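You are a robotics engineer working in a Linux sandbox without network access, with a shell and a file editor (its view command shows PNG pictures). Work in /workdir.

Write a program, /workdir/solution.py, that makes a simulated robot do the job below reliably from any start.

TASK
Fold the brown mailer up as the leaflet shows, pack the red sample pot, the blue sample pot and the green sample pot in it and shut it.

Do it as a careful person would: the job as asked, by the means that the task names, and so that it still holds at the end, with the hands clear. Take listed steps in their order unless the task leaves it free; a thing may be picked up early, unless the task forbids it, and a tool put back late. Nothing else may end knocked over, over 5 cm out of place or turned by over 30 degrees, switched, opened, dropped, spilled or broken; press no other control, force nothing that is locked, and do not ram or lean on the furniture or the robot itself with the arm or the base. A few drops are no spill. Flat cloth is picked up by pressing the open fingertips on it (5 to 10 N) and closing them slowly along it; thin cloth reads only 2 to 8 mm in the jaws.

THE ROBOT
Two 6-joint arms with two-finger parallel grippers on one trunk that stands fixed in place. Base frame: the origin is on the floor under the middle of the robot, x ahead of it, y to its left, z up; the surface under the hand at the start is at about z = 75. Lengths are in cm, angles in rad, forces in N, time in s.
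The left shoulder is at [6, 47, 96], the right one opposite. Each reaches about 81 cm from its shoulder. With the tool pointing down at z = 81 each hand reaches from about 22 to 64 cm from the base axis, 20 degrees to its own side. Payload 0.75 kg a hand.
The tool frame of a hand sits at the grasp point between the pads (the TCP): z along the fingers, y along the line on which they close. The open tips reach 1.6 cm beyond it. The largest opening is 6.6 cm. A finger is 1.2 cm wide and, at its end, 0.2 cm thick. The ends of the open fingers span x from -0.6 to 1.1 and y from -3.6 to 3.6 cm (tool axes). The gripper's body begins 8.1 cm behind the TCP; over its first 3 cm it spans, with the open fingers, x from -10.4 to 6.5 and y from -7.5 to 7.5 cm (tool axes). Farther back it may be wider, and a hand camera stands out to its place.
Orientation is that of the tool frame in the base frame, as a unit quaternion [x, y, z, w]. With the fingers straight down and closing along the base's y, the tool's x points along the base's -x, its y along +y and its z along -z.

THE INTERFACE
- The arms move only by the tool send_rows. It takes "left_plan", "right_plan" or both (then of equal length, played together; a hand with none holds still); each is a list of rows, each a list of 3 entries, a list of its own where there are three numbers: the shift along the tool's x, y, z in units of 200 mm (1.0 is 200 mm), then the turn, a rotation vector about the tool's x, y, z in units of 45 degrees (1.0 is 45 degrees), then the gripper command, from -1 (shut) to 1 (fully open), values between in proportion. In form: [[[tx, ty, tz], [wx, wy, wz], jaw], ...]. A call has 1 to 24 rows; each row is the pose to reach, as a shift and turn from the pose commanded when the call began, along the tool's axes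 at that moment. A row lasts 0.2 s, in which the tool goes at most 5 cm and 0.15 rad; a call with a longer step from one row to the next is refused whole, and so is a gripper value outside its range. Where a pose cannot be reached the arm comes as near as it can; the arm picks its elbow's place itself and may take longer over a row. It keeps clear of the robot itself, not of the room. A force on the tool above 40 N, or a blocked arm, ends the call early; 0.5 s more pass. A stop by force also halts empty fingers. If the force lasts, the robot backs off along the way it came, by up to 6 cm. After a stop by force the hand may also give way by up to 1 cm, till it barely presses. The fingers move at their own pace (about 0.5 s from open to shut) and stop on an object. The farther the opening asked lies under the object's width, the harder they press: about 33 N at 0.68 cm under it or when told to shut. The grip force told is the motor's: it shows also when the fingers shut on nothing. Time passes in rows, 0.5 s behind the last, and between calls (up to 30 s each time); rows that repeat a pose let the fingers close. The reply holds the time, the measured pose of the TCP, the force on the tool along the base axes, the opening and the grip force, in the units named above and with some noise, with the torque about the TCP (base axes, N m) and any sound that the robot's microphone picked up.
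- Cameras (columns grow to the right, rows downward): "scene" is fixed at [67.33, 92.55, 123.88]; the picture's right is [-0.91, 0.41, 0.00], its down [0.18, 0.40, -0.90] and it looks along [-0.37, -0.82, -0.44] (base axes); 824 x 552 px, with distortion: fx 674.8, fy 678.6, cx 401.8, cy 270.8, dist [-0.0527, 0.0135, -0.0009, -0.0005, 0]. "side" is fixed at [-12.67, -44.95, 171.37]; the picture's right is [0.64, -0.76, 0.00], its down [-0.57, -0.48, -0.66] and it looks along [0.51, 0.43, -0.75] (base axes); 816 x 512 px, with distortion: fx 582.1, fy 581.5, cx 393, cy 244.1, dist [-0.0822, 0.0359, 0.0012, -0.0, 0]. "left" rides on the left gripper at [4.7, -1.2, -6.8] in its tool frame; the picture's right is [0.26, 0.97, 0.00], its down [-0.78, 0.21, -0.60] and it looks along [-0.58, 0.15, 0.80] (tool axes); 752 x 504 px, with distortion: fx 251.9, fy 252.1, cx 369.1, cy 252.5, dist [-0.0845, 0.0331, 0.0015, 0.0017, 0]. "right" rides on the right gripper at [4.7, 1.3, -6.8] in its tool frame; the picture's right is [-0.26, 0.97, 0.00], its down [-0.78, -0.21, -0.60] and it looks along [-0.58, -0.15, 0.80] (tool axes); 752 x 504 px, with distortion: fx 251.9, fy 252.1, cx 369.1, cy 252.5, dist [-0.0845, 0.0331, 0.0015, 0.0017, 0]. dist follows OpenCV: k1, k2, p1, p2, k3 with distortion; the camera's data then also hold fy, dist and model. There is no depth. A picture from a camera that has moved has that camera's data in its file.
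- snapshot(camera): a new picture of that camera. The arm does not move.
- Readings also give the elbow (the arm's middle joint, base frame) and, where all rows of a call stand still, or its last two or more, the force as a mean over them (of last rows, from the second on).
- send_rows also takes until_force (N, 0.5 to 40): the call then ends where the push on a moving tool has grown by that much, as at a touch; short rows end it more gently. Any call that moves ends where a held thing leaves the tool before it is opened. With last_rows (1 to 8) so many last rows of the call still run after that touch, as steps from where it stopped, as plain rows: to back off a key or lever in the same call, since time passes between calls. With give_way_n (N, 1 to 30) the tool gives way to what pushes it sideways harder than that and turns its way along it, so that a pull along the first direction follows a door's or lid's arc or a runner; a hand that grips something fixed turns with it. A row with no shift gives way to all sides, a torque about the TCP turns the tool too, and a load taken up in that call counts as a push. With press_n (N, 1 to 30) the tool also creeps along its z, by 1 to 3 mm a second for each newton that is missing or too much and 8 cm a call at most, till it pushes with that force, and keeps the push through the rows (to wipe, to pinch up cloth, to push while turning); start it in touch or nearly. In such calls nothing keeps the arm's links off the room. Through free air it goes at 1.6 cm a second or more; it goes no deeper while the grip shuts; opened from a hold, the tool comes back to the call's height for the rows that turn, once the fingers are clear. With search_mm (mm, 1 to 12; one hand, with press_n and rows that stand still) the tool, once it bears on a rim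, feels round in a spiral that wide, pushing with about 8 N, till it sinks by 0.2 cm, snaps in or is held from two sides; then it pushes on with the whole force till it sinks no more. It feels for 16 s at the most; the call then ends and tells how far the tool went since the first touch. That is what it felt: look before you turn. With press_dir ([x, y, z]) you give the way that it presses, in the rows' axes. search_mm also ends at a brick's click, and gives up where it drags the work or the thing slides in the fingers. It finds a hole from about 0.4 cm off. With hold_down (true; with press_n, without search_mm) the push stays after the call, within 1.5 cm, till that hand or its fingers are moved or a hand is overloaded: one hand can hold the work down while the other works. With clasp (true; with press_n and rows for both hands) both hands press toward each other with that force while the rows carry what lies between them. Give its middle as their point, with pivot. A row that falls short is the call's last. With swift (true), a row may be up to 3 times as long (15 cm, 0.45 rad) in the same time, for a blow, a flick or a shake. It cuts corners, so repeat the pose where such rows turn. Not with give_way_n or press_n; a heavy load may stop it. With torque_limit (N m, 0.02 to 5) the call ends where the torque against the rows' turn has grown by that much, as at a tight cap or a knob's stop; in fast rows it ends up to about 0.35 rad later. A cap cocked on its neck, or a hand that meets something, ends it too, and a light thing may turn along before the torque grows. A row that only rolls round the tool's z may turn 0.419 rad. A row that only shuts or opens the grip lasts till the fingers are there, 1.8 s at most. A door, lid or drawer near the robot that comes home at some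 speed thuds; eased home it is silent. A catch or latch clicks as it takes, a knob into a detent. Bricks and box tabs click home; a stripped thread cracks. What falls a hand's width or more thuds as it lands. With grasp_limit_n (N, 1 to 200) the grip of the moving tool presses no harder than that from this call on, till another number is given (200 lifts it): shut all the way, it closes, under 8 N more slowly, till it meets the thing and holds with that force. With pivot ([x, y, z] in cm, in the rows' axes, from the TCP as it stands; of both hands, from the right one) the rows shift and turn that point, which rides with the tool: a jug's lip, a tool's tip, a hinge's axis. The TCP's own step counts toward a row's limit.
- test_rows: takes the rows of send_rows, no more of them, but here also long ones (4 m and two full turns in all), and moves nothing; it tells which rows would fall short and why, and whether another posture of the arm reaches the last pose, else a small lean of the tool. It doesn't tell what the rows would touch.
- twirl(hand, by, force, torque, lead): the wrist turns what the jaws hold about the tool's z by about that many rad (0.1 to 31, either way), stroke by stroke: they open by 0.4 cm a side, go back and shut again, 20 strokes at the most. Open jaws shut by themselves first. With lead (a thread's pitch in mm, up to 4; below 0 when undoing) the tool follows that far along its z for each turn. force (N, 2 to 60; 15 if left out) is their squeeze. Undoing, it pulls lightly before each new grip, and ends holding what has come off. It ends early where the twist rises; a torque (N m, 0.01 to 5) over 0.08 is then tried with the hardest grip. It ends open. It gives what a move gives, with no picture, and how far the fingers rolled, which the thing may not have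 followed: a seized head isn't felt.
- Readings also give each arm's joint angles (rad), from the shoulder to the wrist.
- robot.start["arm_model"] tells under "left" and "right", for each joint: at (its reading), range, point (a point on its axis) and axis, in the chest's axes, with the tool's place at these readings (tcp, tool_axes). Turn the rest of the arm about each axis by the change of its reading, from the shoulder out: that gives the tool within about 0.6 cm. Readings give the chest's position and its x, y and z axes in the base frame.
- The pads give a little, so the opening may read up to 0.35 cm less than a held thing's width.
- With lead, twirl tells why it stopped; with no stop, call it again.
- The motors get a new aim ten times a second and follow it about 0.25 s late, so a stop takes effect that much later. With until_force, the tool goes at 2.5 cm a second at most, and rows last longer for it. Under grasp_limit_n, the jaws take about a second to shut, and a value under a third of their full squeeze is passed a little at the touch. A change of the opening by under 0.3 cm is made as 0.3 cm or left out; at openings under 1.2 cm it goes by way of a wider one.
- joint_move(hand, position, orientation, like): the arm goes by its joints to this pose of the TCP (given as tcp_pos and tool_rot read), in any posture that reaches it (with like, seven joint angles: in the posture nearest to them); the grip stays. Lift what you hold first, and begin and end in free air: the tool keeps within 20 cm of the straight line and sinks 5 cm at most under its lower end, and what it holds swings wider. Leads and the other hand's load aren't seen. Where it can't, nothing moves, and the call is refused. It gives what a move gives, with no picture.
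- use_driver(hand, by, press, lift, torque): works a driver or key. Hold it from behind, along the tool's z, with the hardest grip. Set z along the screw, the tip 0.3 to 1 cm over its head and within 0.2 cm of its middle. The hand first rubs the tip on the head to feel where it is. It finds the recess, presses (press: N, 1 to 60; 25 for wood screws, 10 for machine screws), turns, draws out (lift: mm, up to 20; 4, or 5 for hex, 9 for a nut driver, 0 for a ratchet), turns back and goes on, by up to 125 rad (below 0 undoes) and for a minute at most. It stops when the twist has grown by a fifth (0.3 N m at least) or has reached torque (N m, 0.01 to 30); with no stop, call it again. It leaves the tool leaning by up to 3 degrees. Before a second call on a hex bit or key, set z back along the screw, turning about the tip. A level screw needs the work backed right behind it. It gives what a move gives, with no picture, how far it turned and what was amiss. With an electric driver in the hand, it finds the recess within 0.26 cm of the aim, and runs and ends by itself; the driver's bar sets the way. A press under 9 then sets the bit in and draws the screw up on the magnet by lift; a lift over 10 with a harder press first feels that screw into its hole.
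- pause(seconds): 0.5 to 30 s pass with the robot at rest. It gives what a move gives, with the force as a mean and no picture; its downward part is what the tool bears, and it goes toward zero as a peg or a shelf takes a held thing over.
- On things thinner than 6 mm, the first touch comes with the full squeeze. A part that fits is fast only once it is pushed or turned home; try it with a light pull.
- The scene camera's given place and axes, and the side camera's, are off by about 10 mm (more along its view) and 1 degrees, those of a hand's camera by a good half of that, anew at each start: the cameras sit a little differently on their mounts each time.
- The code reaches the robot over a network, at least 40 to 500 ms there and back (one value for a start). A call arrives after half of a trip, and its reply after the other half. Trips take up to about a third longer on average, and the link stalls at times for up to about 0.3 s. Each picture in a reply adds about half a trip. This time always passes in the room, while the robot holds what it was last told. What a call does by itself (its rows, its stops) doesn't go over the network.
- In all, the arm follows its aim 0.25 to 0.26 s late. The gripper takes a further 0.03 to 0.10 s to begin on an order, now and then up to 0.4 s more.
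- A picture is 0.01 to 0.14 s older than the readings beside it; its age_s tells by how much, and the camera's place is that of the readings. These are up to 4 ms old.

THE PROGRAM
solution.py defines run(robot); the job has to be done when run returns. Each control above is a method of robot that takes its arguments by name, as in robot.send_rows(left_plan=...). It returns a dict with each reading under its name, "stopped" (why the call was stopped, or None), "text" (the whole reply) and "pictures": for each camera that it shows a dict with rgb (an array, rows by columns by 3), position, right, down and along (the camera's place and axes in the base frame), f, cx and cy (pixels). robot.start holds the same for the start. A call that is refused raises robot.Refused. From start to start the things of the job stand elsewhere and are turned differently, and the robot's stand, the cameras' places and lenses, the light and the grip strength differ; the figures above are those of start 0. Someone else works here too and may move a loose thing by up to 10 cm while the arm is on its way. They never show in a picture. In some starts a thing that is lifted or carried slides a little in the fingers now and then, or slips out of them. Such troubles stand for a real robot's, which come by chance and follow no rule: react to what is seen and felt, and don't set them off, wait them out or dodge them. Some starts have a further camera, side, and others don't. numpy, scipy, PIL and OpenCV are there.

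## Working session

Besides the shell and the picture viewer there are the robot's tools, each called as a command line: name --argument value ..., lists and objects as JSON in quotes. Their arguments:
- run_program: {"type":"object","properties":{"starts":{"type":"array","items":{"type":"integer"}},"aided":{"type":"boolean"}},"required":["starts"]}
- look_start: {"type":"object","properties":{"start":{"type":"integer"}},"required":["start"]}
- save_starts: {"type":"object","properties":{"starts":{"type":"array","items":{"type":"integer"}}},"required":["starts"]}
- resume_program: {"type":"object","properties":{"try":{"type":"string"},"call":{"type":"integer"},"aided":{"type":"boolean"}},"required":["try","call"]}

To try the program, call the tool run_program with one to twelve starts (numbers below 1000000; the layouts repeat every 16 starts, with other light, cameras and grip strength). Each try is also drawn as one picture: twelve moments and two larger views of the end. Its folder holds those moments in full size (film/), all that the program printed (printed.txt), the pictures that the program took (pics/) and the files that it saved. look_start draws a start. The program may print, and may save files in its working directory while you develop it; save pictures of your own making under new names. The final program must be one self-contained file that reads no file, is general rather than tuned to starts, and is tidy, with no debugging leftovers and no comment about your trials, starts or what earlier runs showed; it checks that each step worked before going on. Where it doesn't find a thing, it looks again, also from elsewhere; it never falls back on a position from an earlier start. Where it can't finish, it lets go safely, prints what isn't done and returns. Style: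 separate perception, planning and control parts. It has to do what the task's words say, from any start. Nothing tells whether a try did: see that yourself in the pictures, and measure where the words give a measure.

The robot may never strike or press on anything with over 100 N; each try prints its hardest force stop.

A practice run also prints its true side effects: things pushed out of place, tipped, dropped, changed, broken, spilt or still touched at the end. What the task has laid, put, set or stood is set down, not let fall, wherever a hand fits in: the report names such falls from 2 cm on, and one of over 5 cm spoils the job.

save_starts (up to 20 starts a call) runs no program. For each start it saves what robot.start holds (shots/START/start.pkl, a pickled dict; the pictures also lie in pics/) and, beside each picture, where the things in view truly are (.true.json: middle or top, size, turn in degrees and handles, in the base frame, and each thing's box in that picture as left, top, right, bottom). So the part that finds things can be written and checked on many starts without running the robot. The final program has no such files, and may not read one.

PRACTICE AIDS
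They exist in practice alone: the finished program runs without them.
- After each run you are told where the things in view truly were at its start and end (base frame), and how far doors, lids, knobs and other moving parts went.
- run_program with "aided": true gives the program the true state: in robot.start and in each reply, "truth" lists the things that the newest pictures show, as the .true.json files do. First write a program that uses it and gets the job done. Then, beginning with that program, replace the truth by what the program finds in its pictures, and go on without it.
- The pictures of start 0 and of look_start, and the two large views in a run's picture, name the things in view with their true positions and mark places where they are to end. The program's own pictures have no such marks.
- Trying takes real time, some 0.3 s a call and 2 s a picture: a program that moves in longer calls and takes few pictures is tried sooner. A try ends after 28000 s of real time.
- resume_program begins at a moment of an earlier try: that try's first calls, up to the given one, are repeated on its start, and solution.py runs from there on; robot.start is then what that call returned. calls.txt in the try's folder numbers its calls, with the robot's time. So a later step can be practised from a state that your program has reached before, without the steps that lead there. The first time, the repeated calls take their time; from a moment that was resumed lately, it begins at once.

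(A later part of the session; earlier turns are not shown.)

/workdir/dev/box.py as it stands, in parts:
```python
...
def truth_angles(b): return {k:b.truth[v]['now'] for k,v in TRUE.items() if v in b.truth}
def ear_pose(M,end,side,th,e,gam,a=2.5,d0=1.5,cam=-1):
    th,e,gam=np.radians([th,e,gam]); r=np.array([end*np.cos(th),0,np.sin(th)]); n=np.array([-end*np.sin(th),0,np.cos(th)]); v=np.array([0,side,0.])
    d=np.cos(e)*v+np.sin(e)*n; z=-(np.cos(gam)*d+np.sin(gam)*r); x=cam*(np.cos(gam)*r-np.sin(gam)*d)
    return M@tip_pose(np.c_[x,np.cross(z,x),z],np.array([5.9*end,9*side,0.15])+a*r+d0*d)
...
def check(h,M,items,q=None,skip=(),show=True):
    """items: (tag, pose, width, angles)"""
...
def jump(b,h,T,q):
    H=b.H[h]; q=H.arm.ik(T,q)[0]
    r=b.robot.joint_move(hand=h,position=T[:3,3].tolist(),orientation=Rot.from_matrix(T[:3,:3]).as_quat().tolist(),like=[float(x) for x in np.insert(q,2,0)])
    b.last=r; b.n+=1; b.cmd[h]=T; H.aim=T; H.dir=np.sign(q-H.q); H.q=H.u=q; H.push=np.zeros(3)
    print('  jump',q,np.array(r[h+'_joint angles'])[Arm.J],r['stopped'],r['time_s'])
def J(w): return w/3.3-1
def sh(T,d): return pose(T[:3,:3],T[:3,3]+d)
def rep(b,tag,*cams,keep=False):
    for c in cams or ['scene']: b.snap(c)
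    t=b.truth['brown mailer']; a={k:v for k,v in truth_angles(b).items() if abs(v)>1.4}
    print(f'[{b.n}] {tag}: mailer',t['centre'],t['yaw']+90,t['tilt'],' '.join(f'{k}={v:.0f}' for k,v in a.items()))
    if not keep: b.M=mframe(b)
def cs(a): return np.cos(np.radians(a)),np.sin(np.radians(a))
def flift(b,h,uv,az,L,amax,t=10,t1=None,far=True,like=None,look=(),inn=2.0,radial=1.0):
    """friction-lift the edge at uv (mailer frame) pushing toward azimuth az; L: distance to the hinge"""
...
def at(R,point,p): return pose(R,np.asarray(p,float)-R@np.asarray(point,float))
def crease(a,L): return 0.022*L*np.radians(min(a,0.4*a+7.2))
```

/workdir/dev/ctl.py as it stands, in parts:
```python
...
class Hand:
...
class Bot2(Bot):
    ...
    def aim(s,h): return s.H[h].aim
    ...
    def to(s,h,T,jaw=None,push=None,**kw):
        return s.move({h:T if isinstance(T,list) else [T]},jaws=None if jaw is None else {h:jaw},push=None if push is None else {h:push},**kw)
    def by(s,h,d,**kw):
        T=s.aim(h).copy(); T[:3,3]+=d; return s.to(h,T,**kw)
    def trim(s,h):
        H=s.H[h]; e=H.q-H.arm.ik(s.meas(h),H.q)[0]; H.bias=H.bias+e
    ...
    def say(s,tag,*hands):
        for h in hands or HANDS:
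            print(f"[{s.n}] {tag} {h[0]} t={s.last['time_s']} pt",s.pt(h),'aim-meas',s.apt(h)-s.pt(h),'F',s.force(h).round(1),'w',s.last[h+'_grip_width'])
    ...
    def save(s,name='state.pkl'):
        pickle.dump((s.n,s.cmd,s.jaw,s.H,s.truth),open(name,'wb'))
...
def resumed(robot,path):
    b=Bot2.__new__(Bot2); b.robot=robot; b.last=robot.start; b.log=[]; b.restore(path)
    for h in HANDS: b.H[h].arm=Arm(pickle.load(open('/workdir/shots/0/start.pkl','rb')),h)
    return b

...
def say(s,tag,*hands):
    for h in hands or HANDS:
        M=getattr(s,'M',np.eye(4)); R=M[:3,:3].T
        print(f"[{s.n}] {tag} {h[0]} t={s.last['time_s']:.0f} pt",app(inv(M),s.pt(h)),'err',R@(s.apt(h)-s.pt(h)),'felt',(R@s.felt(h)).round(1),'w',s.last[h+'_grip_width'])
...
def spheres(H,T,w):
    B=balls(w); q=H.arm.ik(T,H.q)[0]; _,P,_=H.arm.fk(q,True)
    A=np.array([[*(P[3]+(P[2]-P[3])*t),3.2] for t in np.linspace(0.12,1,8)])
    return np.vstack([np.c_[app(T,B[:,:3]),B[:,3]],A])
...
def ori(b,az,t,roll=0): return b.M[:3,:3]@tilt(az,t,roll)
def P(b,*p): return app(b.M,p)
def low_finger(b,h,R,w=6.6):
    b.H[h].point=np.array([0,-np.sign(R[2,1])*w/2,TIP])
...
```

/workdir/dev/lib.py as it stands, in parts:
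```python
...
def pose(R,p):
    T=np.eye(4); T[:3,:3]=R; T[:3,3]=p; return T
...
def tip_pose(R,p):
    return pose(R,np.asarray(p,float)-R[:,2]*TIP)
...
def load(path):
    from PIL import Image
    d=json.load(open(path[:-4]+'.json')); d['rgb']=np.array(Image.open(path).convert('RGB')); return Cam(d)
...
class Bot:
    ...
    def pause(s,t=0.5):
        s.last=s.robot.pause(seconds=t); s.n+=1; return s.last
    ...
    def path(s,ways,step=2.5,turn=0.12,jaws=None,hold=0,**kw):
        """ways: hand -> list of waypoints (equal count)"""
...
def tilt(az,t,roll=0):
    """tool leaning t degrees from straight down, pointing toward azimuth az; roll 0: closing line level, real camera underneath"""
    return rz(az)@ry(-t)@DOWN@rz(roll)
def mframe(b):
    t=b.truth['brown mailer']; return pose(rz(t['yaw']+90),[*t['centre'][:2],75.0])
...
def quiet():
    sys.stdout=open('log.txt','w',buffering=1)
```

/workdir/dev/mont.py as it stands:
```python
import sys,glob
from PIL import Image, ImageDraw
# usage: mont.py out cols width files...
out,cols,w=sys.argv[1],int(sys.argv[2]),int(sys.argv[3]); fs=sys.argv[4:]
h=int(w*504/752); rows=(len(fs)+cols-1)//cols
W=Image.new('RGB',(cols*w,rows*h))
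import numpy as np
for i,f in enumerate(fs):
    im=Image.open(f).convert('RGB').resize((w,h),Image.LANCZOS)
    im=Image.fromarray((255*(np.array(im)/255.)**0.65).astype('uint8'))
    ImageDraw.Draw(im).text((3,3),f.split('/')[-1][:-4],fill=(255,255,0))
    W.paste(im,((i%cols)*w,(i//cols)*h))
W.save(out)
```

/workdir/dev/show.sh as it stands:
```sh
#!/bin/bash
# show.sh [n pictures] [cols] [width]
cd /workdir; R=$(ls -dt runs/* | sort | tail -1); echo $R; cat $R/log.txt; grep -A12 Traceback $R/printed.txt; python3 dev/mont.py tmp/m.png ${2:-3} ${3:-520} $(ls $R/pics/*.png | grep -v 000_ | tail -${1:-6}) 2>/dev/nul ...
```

```bash
cd /workdir
cat > tmp/t1.py <<'EOF'
import sys; sys.path.insert(0,'/workdir/dev')
from box import *
M=pose(rz(-7),[43.7,21,75])
it=[]
for th,e in [(0,52),(15,54),(30,50),(45,43),(60,32),(75,18),(90,0),(105,-15),(120,-25),(135,-30),(150,-32),(165,-32),(150,-32),(120,-25),(90,0),(90,20),(90,40),(90,60),(90,80),(90,100),(90,120),(90,140)]:
    it.append(((th,e),ear_pose(M,-1,1,th,e,30,d0=1.8),0.3,{'back':85,'Lbear':82,'front':th,'Lfear':e}))
check('left',M,it,skip=('Lfear',),q=np.array([0,1,1,-2.5,-1.6,-1]))
EOF
python3 tmp/t1.py; tail -2 runs/025_start3/calls.txt
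```

```text
(0, 52) q [ 0.1   0.42  2.6  -0.94 -0.74 -2.  ] dq 1.60 table 3.2 plat 2.1 {}
(15, 54) q [ 0.13  0.32  2.44 -1.59 -0.53 -1.19] dq 0.81 table 5.1 plat 6.1 {}
(30, 50) q [ 0.09  0.38  2.26 -2.09 -0.7  -0.56] dq 0.63 table 5.7 plat 10.4 {}
(45, 43) q [ 0.04  0.48  2.09 -2.25 -0.94 -0.24] dq 0.33 table 5.2 plat 14.2 {}
(60, 32) q [-0.01  0.6   1.98 -2.24 -1.13 -0.01] dq 0.23 table 3.8 plat 16.5 {}
(75, 18) q [-0.07  0.67  1.96 -2.16 -1.22  0.21] dq 0.22 table 2.1 plat 16.0 {}
(90, 0) q [-0.11  0.67  2.05 -2.   -1.19  0.45] dq 0.23 table 1.5 plat 14.6 {}
(105, -15) q [-0.1   0.62  2.13 -1.92 -1.09  0.75] dq 0.30 table 1.9 plat 13.6 {}
(120, -25) q [-0.06  0.57  2.11 -1.98 -1.02  1.15] dq 0.40 table 3.1 plat 14.8 {}
(135, -30) q [-0.03  0.6   2.   -2.15 -1.07  1.57] dq 0.42 table 3.9 plat 17.3 {}
(150, -32) q [-0.    0.68  1.83 -2.29 -1.21  1.92] dq 0.35 table 3.0 plat 19.2 {}
(165, -32) q [ 0.01  0.82  1.64 -2.37 -1.41  2.18] dq 0.27 table 1.5 plat 21.4 {}
(150, -32) q [-0.    0.68  1.83 -2.29 -1.21  1.92] dq 0.27 table 3.0 plat 19.2 {}
(120, -25) q [-0.06  0.57  2.11 -1.98 -1.02  1.15] dq 0.77 table 3.1 plat 14.8 {}
(90, 0) q [-0.11  0.67  2.05 -2.   -1.19  0.45] dq 0.70 table 1.5 plat 14.6 {}
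(90, 20) q [-0.04  0.78  1.76 -2.27 -1.4   0.52] dq 0.28 table 1.5 plat 18.8 {}
(90, 40) q [ 0.05  0.9   1.48 -2.47 -1.63  0.52] dq 0.28 table 1.5 plat 21.9 {'Lwing': -0.2}
(90, 60) q [ 0.16  1.02  1.21  0.5   1.85 -2.69] dq 3.48 table 1.5 plat 22.4 {'back': -0.2, 'lid': -0.9, 'Lbear': -0.1, 'Lwing': -1.5}
(90, 80) q [ 0.28  1.12  0.97  0.32  2.04 -2.82] dq 0.23 table 1.5 plat 22.7 {'back': -1.4, 'lid': -1.4, 'tuck': -0.0, 'Lbear': -1.3, 'Lwing': -2.2}
(90, 100) unreachable
(90, 120) q [ 0.53  1.19  0.83 -0.12  2.16  3.01] dq 5.83 table 1.5 plat 19.8 {'back': -1.7, 'lid': -3.6, 'tuck': -1.3, 'Lbear': -0.1, 'Lwing': -1.5}
(90, 140) q [ 0.65  1.12  0.99 -0.33  2.03  2.81] dq 0.21 table 1.5 plat 20.1 {'front': 0.6, 'back': -1.4, 'lid': -3.5, 'tuck': 0.5, 'Rwing': -2.2}
73 171.1 s snapshot
74 172.4 s pause
```

```bash
cd /workdir; python3 tmp/lay.py >/dev/null 2>&1; ls -la tmp/*.png; python3 - <<'EOF'
import json,glob
for s in range(16):
    T={}
    for f in glob.glob(f'/workdir/shots/{s}/pics/*.true.json'):
        d=json.load(open(f))
        for t in (d if isinstance(d,list) else d['things']): T[t['name']]=t
    m=T['brown mailer']; b=T['sample board']
    o={k:(t['centre'][:2],t['size'],t['yaw']) for k,t in T.items() if 'mailer' not in k and 'sample' not in k and 'size' in t and 'centre' in t}
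    print(s,'mailer',m['centre'][:2],m['yaw']+90,'board',b['centre'][:2],b['yaw']+90,''.join(k[0] for k in sorted([k for k in T if 'pot' in k],key=lambda k:T[k]['centre'][0])),{k:v[0] for k,v in o.items()})
EOF
```

```text
-rw-r--r-- 1 agent agent 3259376 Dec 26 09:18 tmp/all_left.png
-rw-r--r-- 1 agent agent 3339732 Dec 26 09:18 tmp/all_right.png
-rw-r--r-- 1 agent agent 3581194 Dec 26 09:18 tmp/all_scene.png
-rw-r--r-- 1 agent agent 3788289 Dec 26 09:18 tmp/all_side.png
-rw-r--r-- 1 agent agent 1260732 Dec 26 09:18 tmp/leaf.png
-rw-r--r-- 1 agent agent  354221 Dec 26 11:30 tmp/m.png
0 mailer [29.0, 29.6] -30.0 board [31.6, -1.0] -1.0 rbg {'old toothbrush': [43.0, -21.0]}
1 mailer [33.2, 17.3] -18.0 board [35.0, -18.4] 103.0 gbr {}
2 mailer [34.0, 26.7] -1.0 board [35.7, -8.8] 85.0 rbg {}
3 mailer [41.7, 22.1] 0.0 board [34.6, -12.2] 6.0 rbg {'old toothbrush': [48.0, -31.0]}
4 mailer [30.0, 18.4] 65.0 board [50.0, -5.8] 45.0 rbg {}Traceback (most recent call last):
  File "<stdin>", line 7, in <module>
KeyError: 'sample board'
```

View /workdir/tmp/m.png

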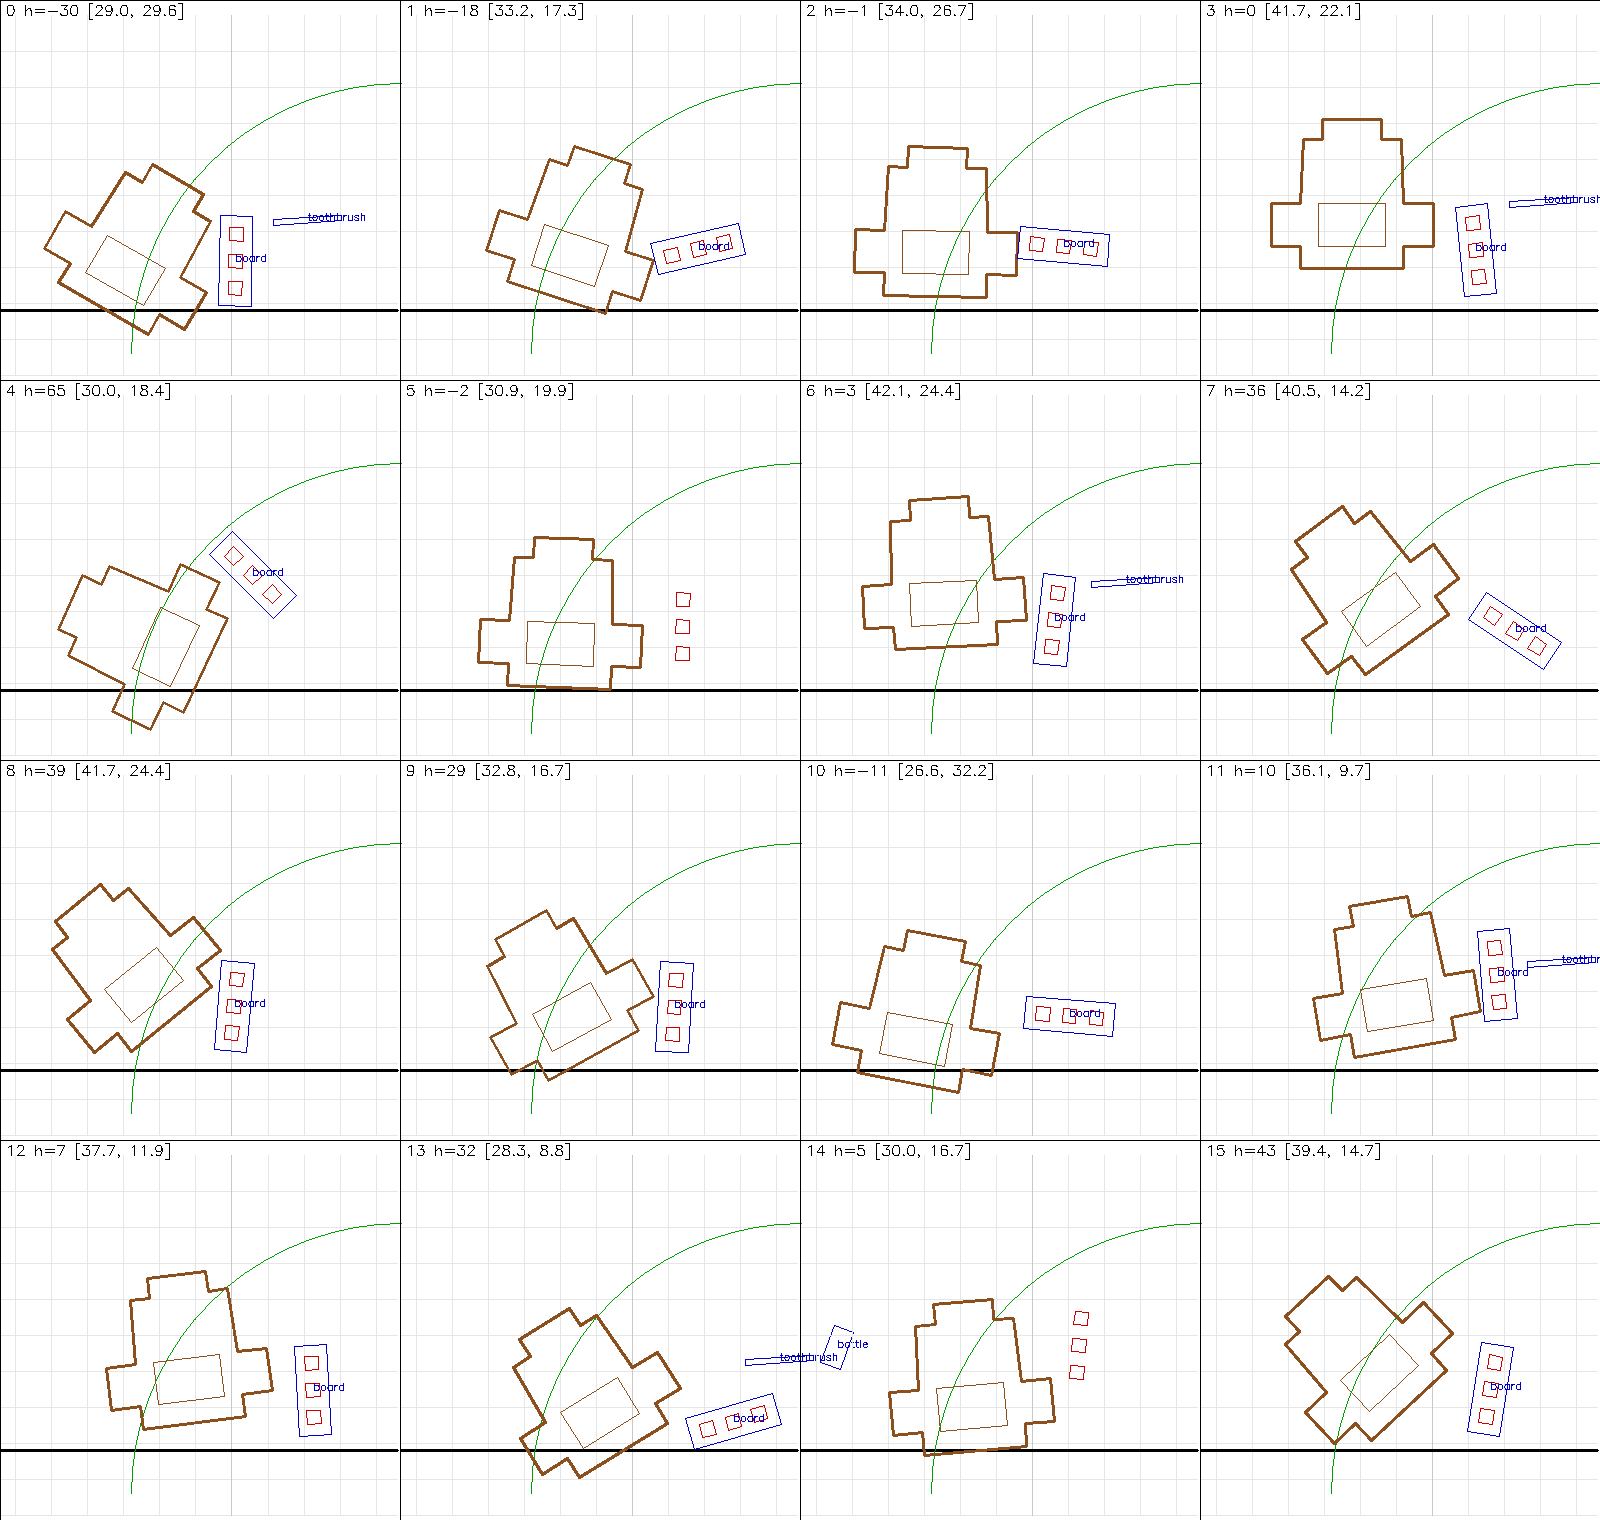

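```bash
cd /workdir; cat > solution.py <<'EOF'
import sys; sys.path.insert(0,'/workdir/dev')
from box import *
def run(robot):
    quiet(); b=resumed(robot,'/workdir/runs/025_start3/state.pkl'); b.M=mframe(b); h='left'
    R=ori(b,-90,10,-90); low_finger(b,h,R); jump(b,h,b.at(h,R,P(b,-8.3,15.1,7)),np.array([0,1,1,0,1,0]))
    T=flift(b,h,(-8.3,14.3),-90,5.3,90,far=False); b.pause(6)
    b.to(h,[T(a) for a in (75,60,50)],push=[0,0,0]); b.by(h,b.M[:3,1]*2); b.by(h,Z*6); rep(b,'free',h,'scene')
    b.H[h].point=np.array([0,0,TIP]); M=b.M; e0=max(48,truth_angles(b)['Lfear']); d=M[:3,:3]@np.array([0,*cs(e0)])
    b.pause(); b.save('ear.pkl')
    G=lambda th,e,k=0: sh(ear_pose(M,-1,1,th,e,30,a=2.5,d0=1.8),d*k)
    jump(b,h,G(0,e0,4.5),np.array([0.1,0.4,2.6,-0.94,-0.74,-2]))
    b.to(h,G(0,e0,4.2),jaw=J(3)); b.trim(h); b.to(h,G(0,e0,4)); b.say('pre',h)
    b.to(h,G(0,e0),step=0.8); b.say('in',h)
    b.to(h,G(0,e0),jaw=-1,hold=4); b.say('shut',h); rep(b,'shut',h,keep=True)
    path=[(15,54),(30,50),(45,43),(60,32),(75,18),(90,0),(105,-15),(120,-25),(135,-32),(150,-36),(165,-38)]
    b.to(h,[G(*p) for p in path],step=1,turn=0.08); b.say('over',h); b.pause(25); rep(b,'over',h,'scene','side',keep=True)
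    b.to(h,[G(*p) for p in path[9:4:-1]]+[G(90,20),G(90,35)],step=1); b.pause(3); b.to(h,G(90,20)); b.to(h,G(90,20),jaw=J(4),hold=3)
    b.to(h,b.aim(h)@pose(np.eye(3),[0,0,-6])); b.by(h,Z*8); rep(b,'free',h,'scene','side')
    b.pause(); b.save()
EOF
```

```text
(no output)
```

resume_program --try "025_start3" --call 74 --aided true

```text
start 3: the program ran to its end; ended at 271 s after 39 calls; force stops 0; side effects: mailer right inner is still touched; picture: runs/026_start3/film.png
truly, at the start (base frame, cm): brown mailer middle [41.7, 22.1, 75.1], turned -90.0 degrees; red sample pot middle [27.2, -13.0, 77.2], turned -84.0 degrees; brown mailer inside top [42.1, 22.1, 75.3], turned -90.0 degrees; blue sample pot middle [34.6, -12.2, 77.2], turned -84.0 degrees; green sample pot middle [42.1, -11.4, 77.2], turned -84.0 degrees; sample board middle [34.6, -12.2, 75.2], turned -84.0 degrees; brown mailer front wall middle [32.7, 22.1, 75.1], turned to 0.0 degrees (shut 90.0, open 0.0); brown mailer left front ear middle [32.7, 33.7, 75.1], turned to -0.0 degrees (shut 90.0, open 0.0); brown mailer right inner wall middle [41.7, 2.7, 75.1], turned to 0.0 degrees (shut 90.0, open 0.0); brown mailer right front ear middle [32.8, 10.4, 75.1], turned to -0.0 degrees (shut 90.0, open 0.0); brown mailer left outer wall middle [41.6, 34.6, 75.1], turned to -0.0 degrees (shut 90.0, open 0.0); brown mailer right outer wall middle [41.7, 9.6, 75.1], turned to -0.0 degrees (shut 90.0, open 0.0); brown mailer right wall top middle [41.7, 6.1, 75.1], turned to 0.0 degrees (shut 90.0, open 0.0); brown mailer back wall middle [50.7, 22.1, 75.1], turned to -0.0 degrees (shut 90.0, open 0.0); brown mailer left wall top middle [41.6, 38.1, 75.1], turned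 to 0.0 degrees (shut 90.0, open 0.0); old toothbrush middle [48.0, -31.0, 75.8], turned -86.0 degrees
truly, at the end (base frame, cm): brown mailer middle [44.7, 20.6, 75.2], turned -99.0 degrees; red sample pot middle [27.2, -13.0, 77.2], turned -84.0 degrees; brown mailer inside top [45.0, 20.5, 75.3], turned -99.0 degrees; blue sample pot middle [34.6, -12.2, 77.2], turned -84.0 degrees; green sample pot middle [42.1, -11.4, 77.2], turned -84.0 degrees; brown mailer right wall top middle [42.1, 4.8, 75.1], turned to -0.9 degrees (shut 90.0, open 0.0); brown mailer right inner wall middle [41.5, 1.4, 75.1], turned to 1.2 degrees (shut 90.0, open 0.0); brown mailer right outer wall middle [42.6, 8.2, 75.2], turned to -0.3 degrees (shut 90.0, open 0.0); brown mailer right back ear middle [49.3, 8.1, 78.1], turned to -10.7 degrees (shut 90.0, open 0.0); brown mailer right front ear middle [36.1, 10.3, 78.2], turned to -17.8 degrees (shut 90.0, open 0.0); brown mailer left front ear middle [40.9, 33.0, 78.2], turned to 5.5 degrees (shut 90.0, open 0.0); brown mailer right lid wing middle [49.9, 9.1, 87.2], turned to 0.4 degrees (shut 90.0, open 0.0); brown mailer left lid wing middle [53.3, 29.8, 87.2], turned to 0.1 degrees (shut 90.0, open 0.0); brown mailer left inner wall middle [47.8, 39.7, 75.2], turned to 0.7 degrees (shut 90.0, open 0.0); brown mailer left wall top middle [47.2, 36.4, 75.2], turned to 0.8 degrees (shut 90.0, open 0.0); brown mailer left back ear middle [49.7, 29.2, 78.4], turned to 81.9 degrees (shut 90.0, open 0.0)
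truly, parts that move: brown mailer front wall turns from 90 (shut) to 0 (open) degrees: 0 at the start, 0 to 149.9 on the way, 149.9 at the end; brown mailer left front ear turns from 90 (shut) to 0 (open) degrees: -0 at the start, -31.1 to 93.4 on the way, 5.5 at the end; brown mailer right inner wall turns from 90 (shut) to 0 (open) degrees: 0 at the start, 0 to 4.2 on the way, 1.2 at the end; brown mailer right front ear turns from 90 (shut) to 0 (open) degrees: -0 at the start, -34.7 to 1.4 on the way, -17.8 at the end; brown mailer left outer wall turns from 90 (shut) to 0 (open) degrees: -0 at the start, -0 to 2.6 on the way, 0.1 at the end; brown mailer right outer wall turns from 90 (shut) to 0 (open) degrees: -0 at the start, -8.2 to 4.1 on the way, -0.3 at the end; brown mailer right wall top turns from 90 (shut) to 0 (open) degrees: 0 at the start, -1.3 to 2.9 on the way, -0.9 at the end; brown mailer back wall turns from 90 (shut) to 0 (open) degrees: -0 at the start, -0 to 93.3 on the way, 92.2 at the end
```

```bash
cd /workdir; dev/show.sh 9 3 450
```

```text
runs/026_start3
  jump [0.29 0.17 2.16 0.24 0.79 0.  ] [ 0.29  0.17  2.17  0.25  0.79 -0.01] None 174.9
[78] touch l t=180 pt [-8.34 15.23 -0.03] err [ 0.04 -0.13 -0.02] felt [-0.2 -0.2  2. ] w 6.6
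[79] in l t=183 pt [-8.35 14.33 -0.04] err [ 0.05 -1.23 -0.  ] felt [ 0.7 -3.2  3.1] w 6.6
[80] lift 35 l t=186 pt [-8.47 11.85  2.88] err [0.16 0.5  0.11] felt [-1.  -0.   7.6] w 6.6
[81] lift 70 l t=189 pt [-8.62 10.18  4.73] err [0.27 0.61 0.06] felt [-0.1 -0.1  5.1] w 6.6
[82] lift 90 l t=191 pt [-8.76  8.64  4.53] err [0.41 0.39 0.23] felt [-0.2 -0.3  5. ] w 6.6
[88] free: mailer [43.6, 20.8, 75.2] -6.0 0 back=93 Lbear=82 Lfear=53 Rbear=-11
  jump [ 0.02  0.23  2.63 -1.17 -0.66 -1.79] [ 0.02  0.23  2.62 -1.17 -0.65 -1.78] None 206.7
[92] pre l t=209 pt [-8.58 12.42  4.7 ] err [0.18 0.06 0.09] felt [0.  0.1 0.1] w 3.0
[93] in l t=211 pt [-8.49 10.02  1.55] err [0.09 0.06 0.04] felt [ 1.6 -0.7 -1.9] w 3.0
[94] shut l t=213 pt [-8.29  9.42  2.1 ] err [-0.11  0.66 -0.51] felt [ 2.5 -0.2 -7.2] w 0.31
[95] shut: mailer [43.6, 20.8, 75.2] -6.0 0 back=93 Lbear=82 Lfear=44 Rbear=-11
[98] over l t=226 pt [-4.11 11.61  1.47] err [ 0.34 -1.19  0.4 ] felt [ 0.6 -2.6 -1.4] w 0.65
[102] over: mailer [45.3, 20.3, 75.3] -11.0 1 front=150 back=93 Lbear=82 Lfear=-31 Rbear=-11 Rfear=-35 Rout=-4 Rin=2
[112] free: mailer [44.7, 20.6, 75.2] -9.0 0 front=150 back=93 Lbear=82 Lfear=6 Rbear=-11 Rfear=-18
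```

View /workdir/tmp/m.png

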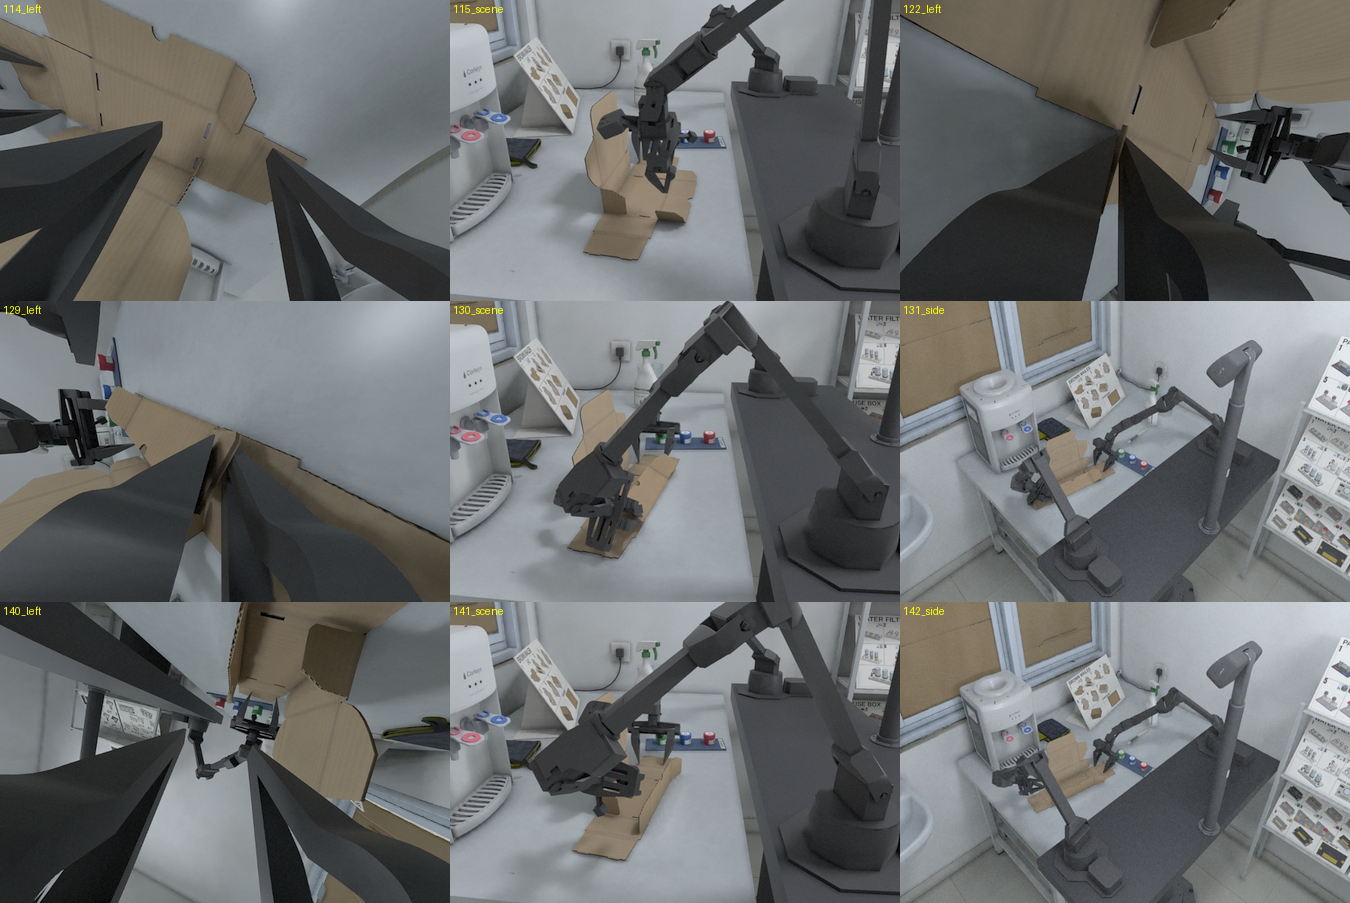

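```bash
cd /workdir
cat >> dev/box.py <<'EOF'
def Mp(x,y,h): return pose(rz(h),[x,y,75.])
def pinch_item(M,H,a,n,R,e,r,Lc,g=None):
    """hinge point H, flat direction a, fold side n (mailer frame); R tool orientation (mailer frame) with y along +-n"""
    c,s=cs(e); g=np.interp(e,[100,120],[1.0,0.3]) if g is None else g
    off=r*s+np.interp(e,[70,110],[-0.35,0.2]); w=max(1.4,off+g); f=crease(max(e,0),Lc)/r*100
    p=H+a*r*c+n*(off-w/2)
    return M@tip_pose(R,p),w,M[:3,:3]@(-a*f*s+n*f*max(c,0))
def ear_item(M,end,side,e,t=60,z=2.6,yaw=0):
    return pinch_item(M,np.array([5.9*end,9*side,z]),np.array([0,side,0.]),np.array([-end,0,0.]),tilt(-90*side+yaw,t),e,4.0,6)
def wall_grip(M,side,v=3.5,t=25,z=2.8,roll=180):
    return M@tip_pose(tilt(-90*side,t,roll),[-5.9,v*side,z])
def strip_pt(side,a1,ph,r,u=0.):
    d=lambda a: np.array([0,side*cs(a)[0],cs(a)[1]]); n=lambda a: d(a+90)
    return np.array([u,9.3*side,0.15])+6.3*d(a1)+0.7*d((a1+ph)/2)+r*d(ph)-0.15*n(ph),n(ph)
def raise_item(M,side,a1,ph,u=-2.5,t=56):
    p,n=strip_pt(side,a1,ph,4.6,u); p=p-n*np.interp(ph,[0,60],[1.8,0.3]); p[2]=max(p[2],0.9)
    return M@tip_pose(tilt(-90*side,t),p),0.0,M[:3,:3]@n*crease(a1,12)/0.105
def roll_item(M,side,a1,ph,r=4.0,lean=30,u=0.3,down=0):
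    p,n=strip_pt(side,a1,ph,r,u); p=p-n*np.interp(ph,[80,120,180],[0.8,0.2,0]); s=9.3-p[1]*side
    w=max(1.4 if ph<200 else 0,s+np.interp(ph,[180,215],[0.9,0.25])); p[1]+=side*w/2
    f=n*np.interp(ph,[80,130,180,200],[0,1.8,3,3.5]) if ph<=200 else -Z*3.5
    return M@tip_pose(tilt(0,lean),p),w,M[:3,:3]@f-Z*down
def sang(n,a1,ph): return {n+'out':a1,n+'top':(ph-a1)/2,n+'in':(ph-a1)/2}
def pair(h,T,w,h2,T2,w2):
    A=spheres(Hand(_ST,h),T,w); B=spheres(Hand(_ST,h2),T2,w2)
    return (np.linalg.norm(A[:,None,:3]-B[None,:,:3],axis=2)-A[:,None,3]-B[None,:,3]).min()
EOF
cat > tmp/t1.py <<'EOF'
import sys; sys.path.insert(0,'/workdir/dev')
from box import *
A={'back':85,'front':88,'Lbear':82,'Lfear':80}
M=Mp(44.7,20.6,-9); print('left front ear')
check('left',M,[(e,*ear_item(M,-1,1,e)[:2],{**A,'Lfear':e}) for e in (-20,30,90,135)],skip=('Lfear',))
W3=Mp(34,26.5,-25); W4=Mp(34,17.3,15)
print('grip'); 
for m in (M,W3,W4): check('left',m,[(0,wall_grip(m,1),0.3,A)],skip=('front',))
for end,n in ((1,'Rbear'),(-1,'Rfear')):
    print(n); check('right',W3,[(e,*ear_item(W3,end,-1,e,t=62)[:2],{**A,n:e}) for e in (-35,0,45,90,120,135)],skip=(n,))
A.update(Rbear=85,Rfear=85)
print('raise'); check('right',W3,[((a,p),*raise_item(W3,-1,a,p)[:2],{**A,**sang('R',a,p)}) for a,p in ((0,0),(20,30),(45,65),(70,100),(90,130))])
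print('roll'); K=((54,78),(70,100),(90,130),(90,160),(90,180),(90,210),(90,240),(90,268))
check('right',W4,[((a,p),*roll_item(W4,-1,a,p)[:2],{**A,**sang('R',a,p)}) for a,p in K])
print([round(pair('right',*roll_item(W4,-1,a,p)[:2],'left',wall_grip(W4,1),0.3),1) for a,p in K])
EOF
python3 tmp/t1.py
```

```text
left front ear
-20 q [-0.17  0.68  2.04  1.06  1.22 -2.71] dq 3.05 table 1.4 plat 14.3 {}
30 q [-0.14  0.71  1.93  1.07  1.24 -2.64] dq 0.10 table 1.4 plat 17.0 {}
90 q [-0.04  0.72  1.92  1.14  1.21 -2.61] dq 0.09 table 1.4 plat 17.5 {'front': 0.6}
135 q [ 0.03  0.71  1.94  1.2   1.17 -2.61] dq 0.07 table 1.4 plat 17.0 {'front': -0.1}
grip
0 q [0.36 0.44 2.01 0.68 0.72 1.24] dq 0.90 table 6.6 plat 15.2 {'Lfear': 0.9}
0 q [0.23 0.27 2.35 0.66 0.74 0.82] dq 0.67 table 6.6 plat 8.0 {'Lfear': 0.9}
0 q [0.79 0.23 2.42 1.11 0.24 1.56] dq 1.22 table 6.6 plat 2.7 {'Lfear': 0.9}
Rbear
-35 q [ 1.06  0.9   1.51 -0.19 -0.35  0.15] dq 2.10 table 1.0 plat 7.6 {}
0 q [ 1.11  0.88  1.55 -0.07 -0.38  0.05] dq 0.13 table 1.0 plat 5.2 {}
45 q [ 1.15  0.91  1.49  0.03 -0.34 -0.02] dq 0.09 table 1.0 plat 4.0 {'Rin': 0.7}
90 q [ 1.16  0.98  1.33  0.09 -0.25 -0.07] dq 0.16 table 1.0 plat 4.6 {'back': 0.5, 'Rin': 0.7}
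120 q [ 1.16  1.03  1.2   0.14 -0.18 -0.12] dq 0.13 table 1.0 plat 5.2 {'back': -0.3, 'lid': 1.0, 'Rwing': 0.4, 'Rin': 0.7}
135 q [ 1.16  1.06  1.15  0.13 -0.15 -0.12] dq 0.06 table 1.0 plat 5.9 {'back': -0.3, 'lid': 0.6, 'Rwing': -0.2, 'Rtop': 0.8, 'Rin': 0.7}
Rfear
-35 q [ 1.44  0.95  1.39  0.82 -0.37 -0.64] dq 2.12 table 1.0 plat -2.4 {}
0 q [ 1.4   0.92  1.46  0.67 -0.38 -0.5 ] dq 0.16 table 1.0 plat -2.4 {}
45 q [ 1.36  0.93  1.43  0.61 -0.35 -0.47] dq 0.06 table 1.0 plat -2.2 {'Rin': 0.7}
90 q [ 1.33  1.    1.27  0.71 -0.27 -0.6 ] dq 0.16 table 1.0 plat -1.7 {'front': 0.6, 'Rin': 0.7}
120 q [ 1.32  1.06  1.14  0.89 -0.21 -0.79] dq 0.19 table 1.0 plat -1.7 {'front': -0.1, 'Rin': 0.7}
135 q [ 1.32  1.09  1.07  1.04 -0.19 -0.94] dq 0.15 table 1.0 plat -1.7 {'front': -0.1, 'Rtop': 0.8, 'Rin': 0.7}
raise
(0, 0) q [ 1.34  0.76  1.84  0.39 -0.45 -0.24] dq 2.20 table 0.5 plat -2.8 {'Rin': 0.3}
(20, 30) q [ 1.34  0.69  1.84  0.45 -0.39 -0.31] dq 0.07 table 3.4 plat -2.1 {'Rin': -0.1}
(45, 65) q [ 1.32  0.64  1.67  0.83 -0.21 -0.71] dq 0.40 table 8.7 plat 0.7 {'Rin': -0.0}
(70, 100) q [ 1.3   0.74  1.39  1.89 -0.14 -1.8 ] dq 1.09 table 10.9 plat 3.7 {'Rin': 0.3}
(90, 130) q [ 1.28  0.9   1.08  2.55 -0.23 -2.48] dq 0.68 table 10.5 plat 4.8 {'Rin': 0.3}
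roll
(54, 78) q [ 1.13  0.7   1.29 -0.52  0.87  1.15] dq 0.87 table 13.1 plat 11.6 {'Rin': -0.6}
(70, 100) q [ 1.17  0.78  1.08 -0.49  1.    1.12] dq 0.20 table 14.3 plat 11.6 {'Rin': -0.3}
(90, 130) q [ 1.21  0.92  0.82 -0.47  1.12  1.1 ] dq 0.26 table 13.8 plat 10.6 {'Rin': -0.1}
(90, 160) q [ 1.22  0.98  0.78 -0.47  1.11  1.11] dq 0.05 table 12.1 plat 9.3 {'Rin': -0.0}
(90, 180) q [ 1.22  1.    0.78 -0.48  1.09  1.13] dq 0.03 table 10.6 plat 8.5 {'Rout': 1.0, 'Rtop': 1.0, 'Rin': -0.0}
(90, 210) q [ 1.22  1.04  0.78 -0.49  1.05  1.15] dq 0.04 table 8.4 plat 7.4 {'Rbear': 0.5, 'Rfear': 0.4, 'Rout': 0.0, 'Rtop': 0.2, 'Rin': 0.0}
(90, 240) q [ 1.22  1.04  0.85 -0.51  1.    1.18] dq 0.06 table 6.7 plat 6.9 {'Rbear': 0.3, 'Rfear': -0.1, 'Rout': -0.1, 'Rtop': 0.1, 'Rin': -0.0}
(90, 268) q [ 1.21  1.01  0.92 -0.52  0.95  1.2 ] dq 0.07 table 5.9 plat 6.9 {'front': 0.6, 'Rbear': 0.2, 'Rfear': -0.1, 'Rout': -0.1, 'Rtop': 0.1, 'Rin': -0.2}
[np.float64(10.3), np.float64(7.5), np.float64(4.0), np.float64(2.6), np.float64(1.7), np.float64(1.1), np.float64(1.8), np.float64(2.7)]
```

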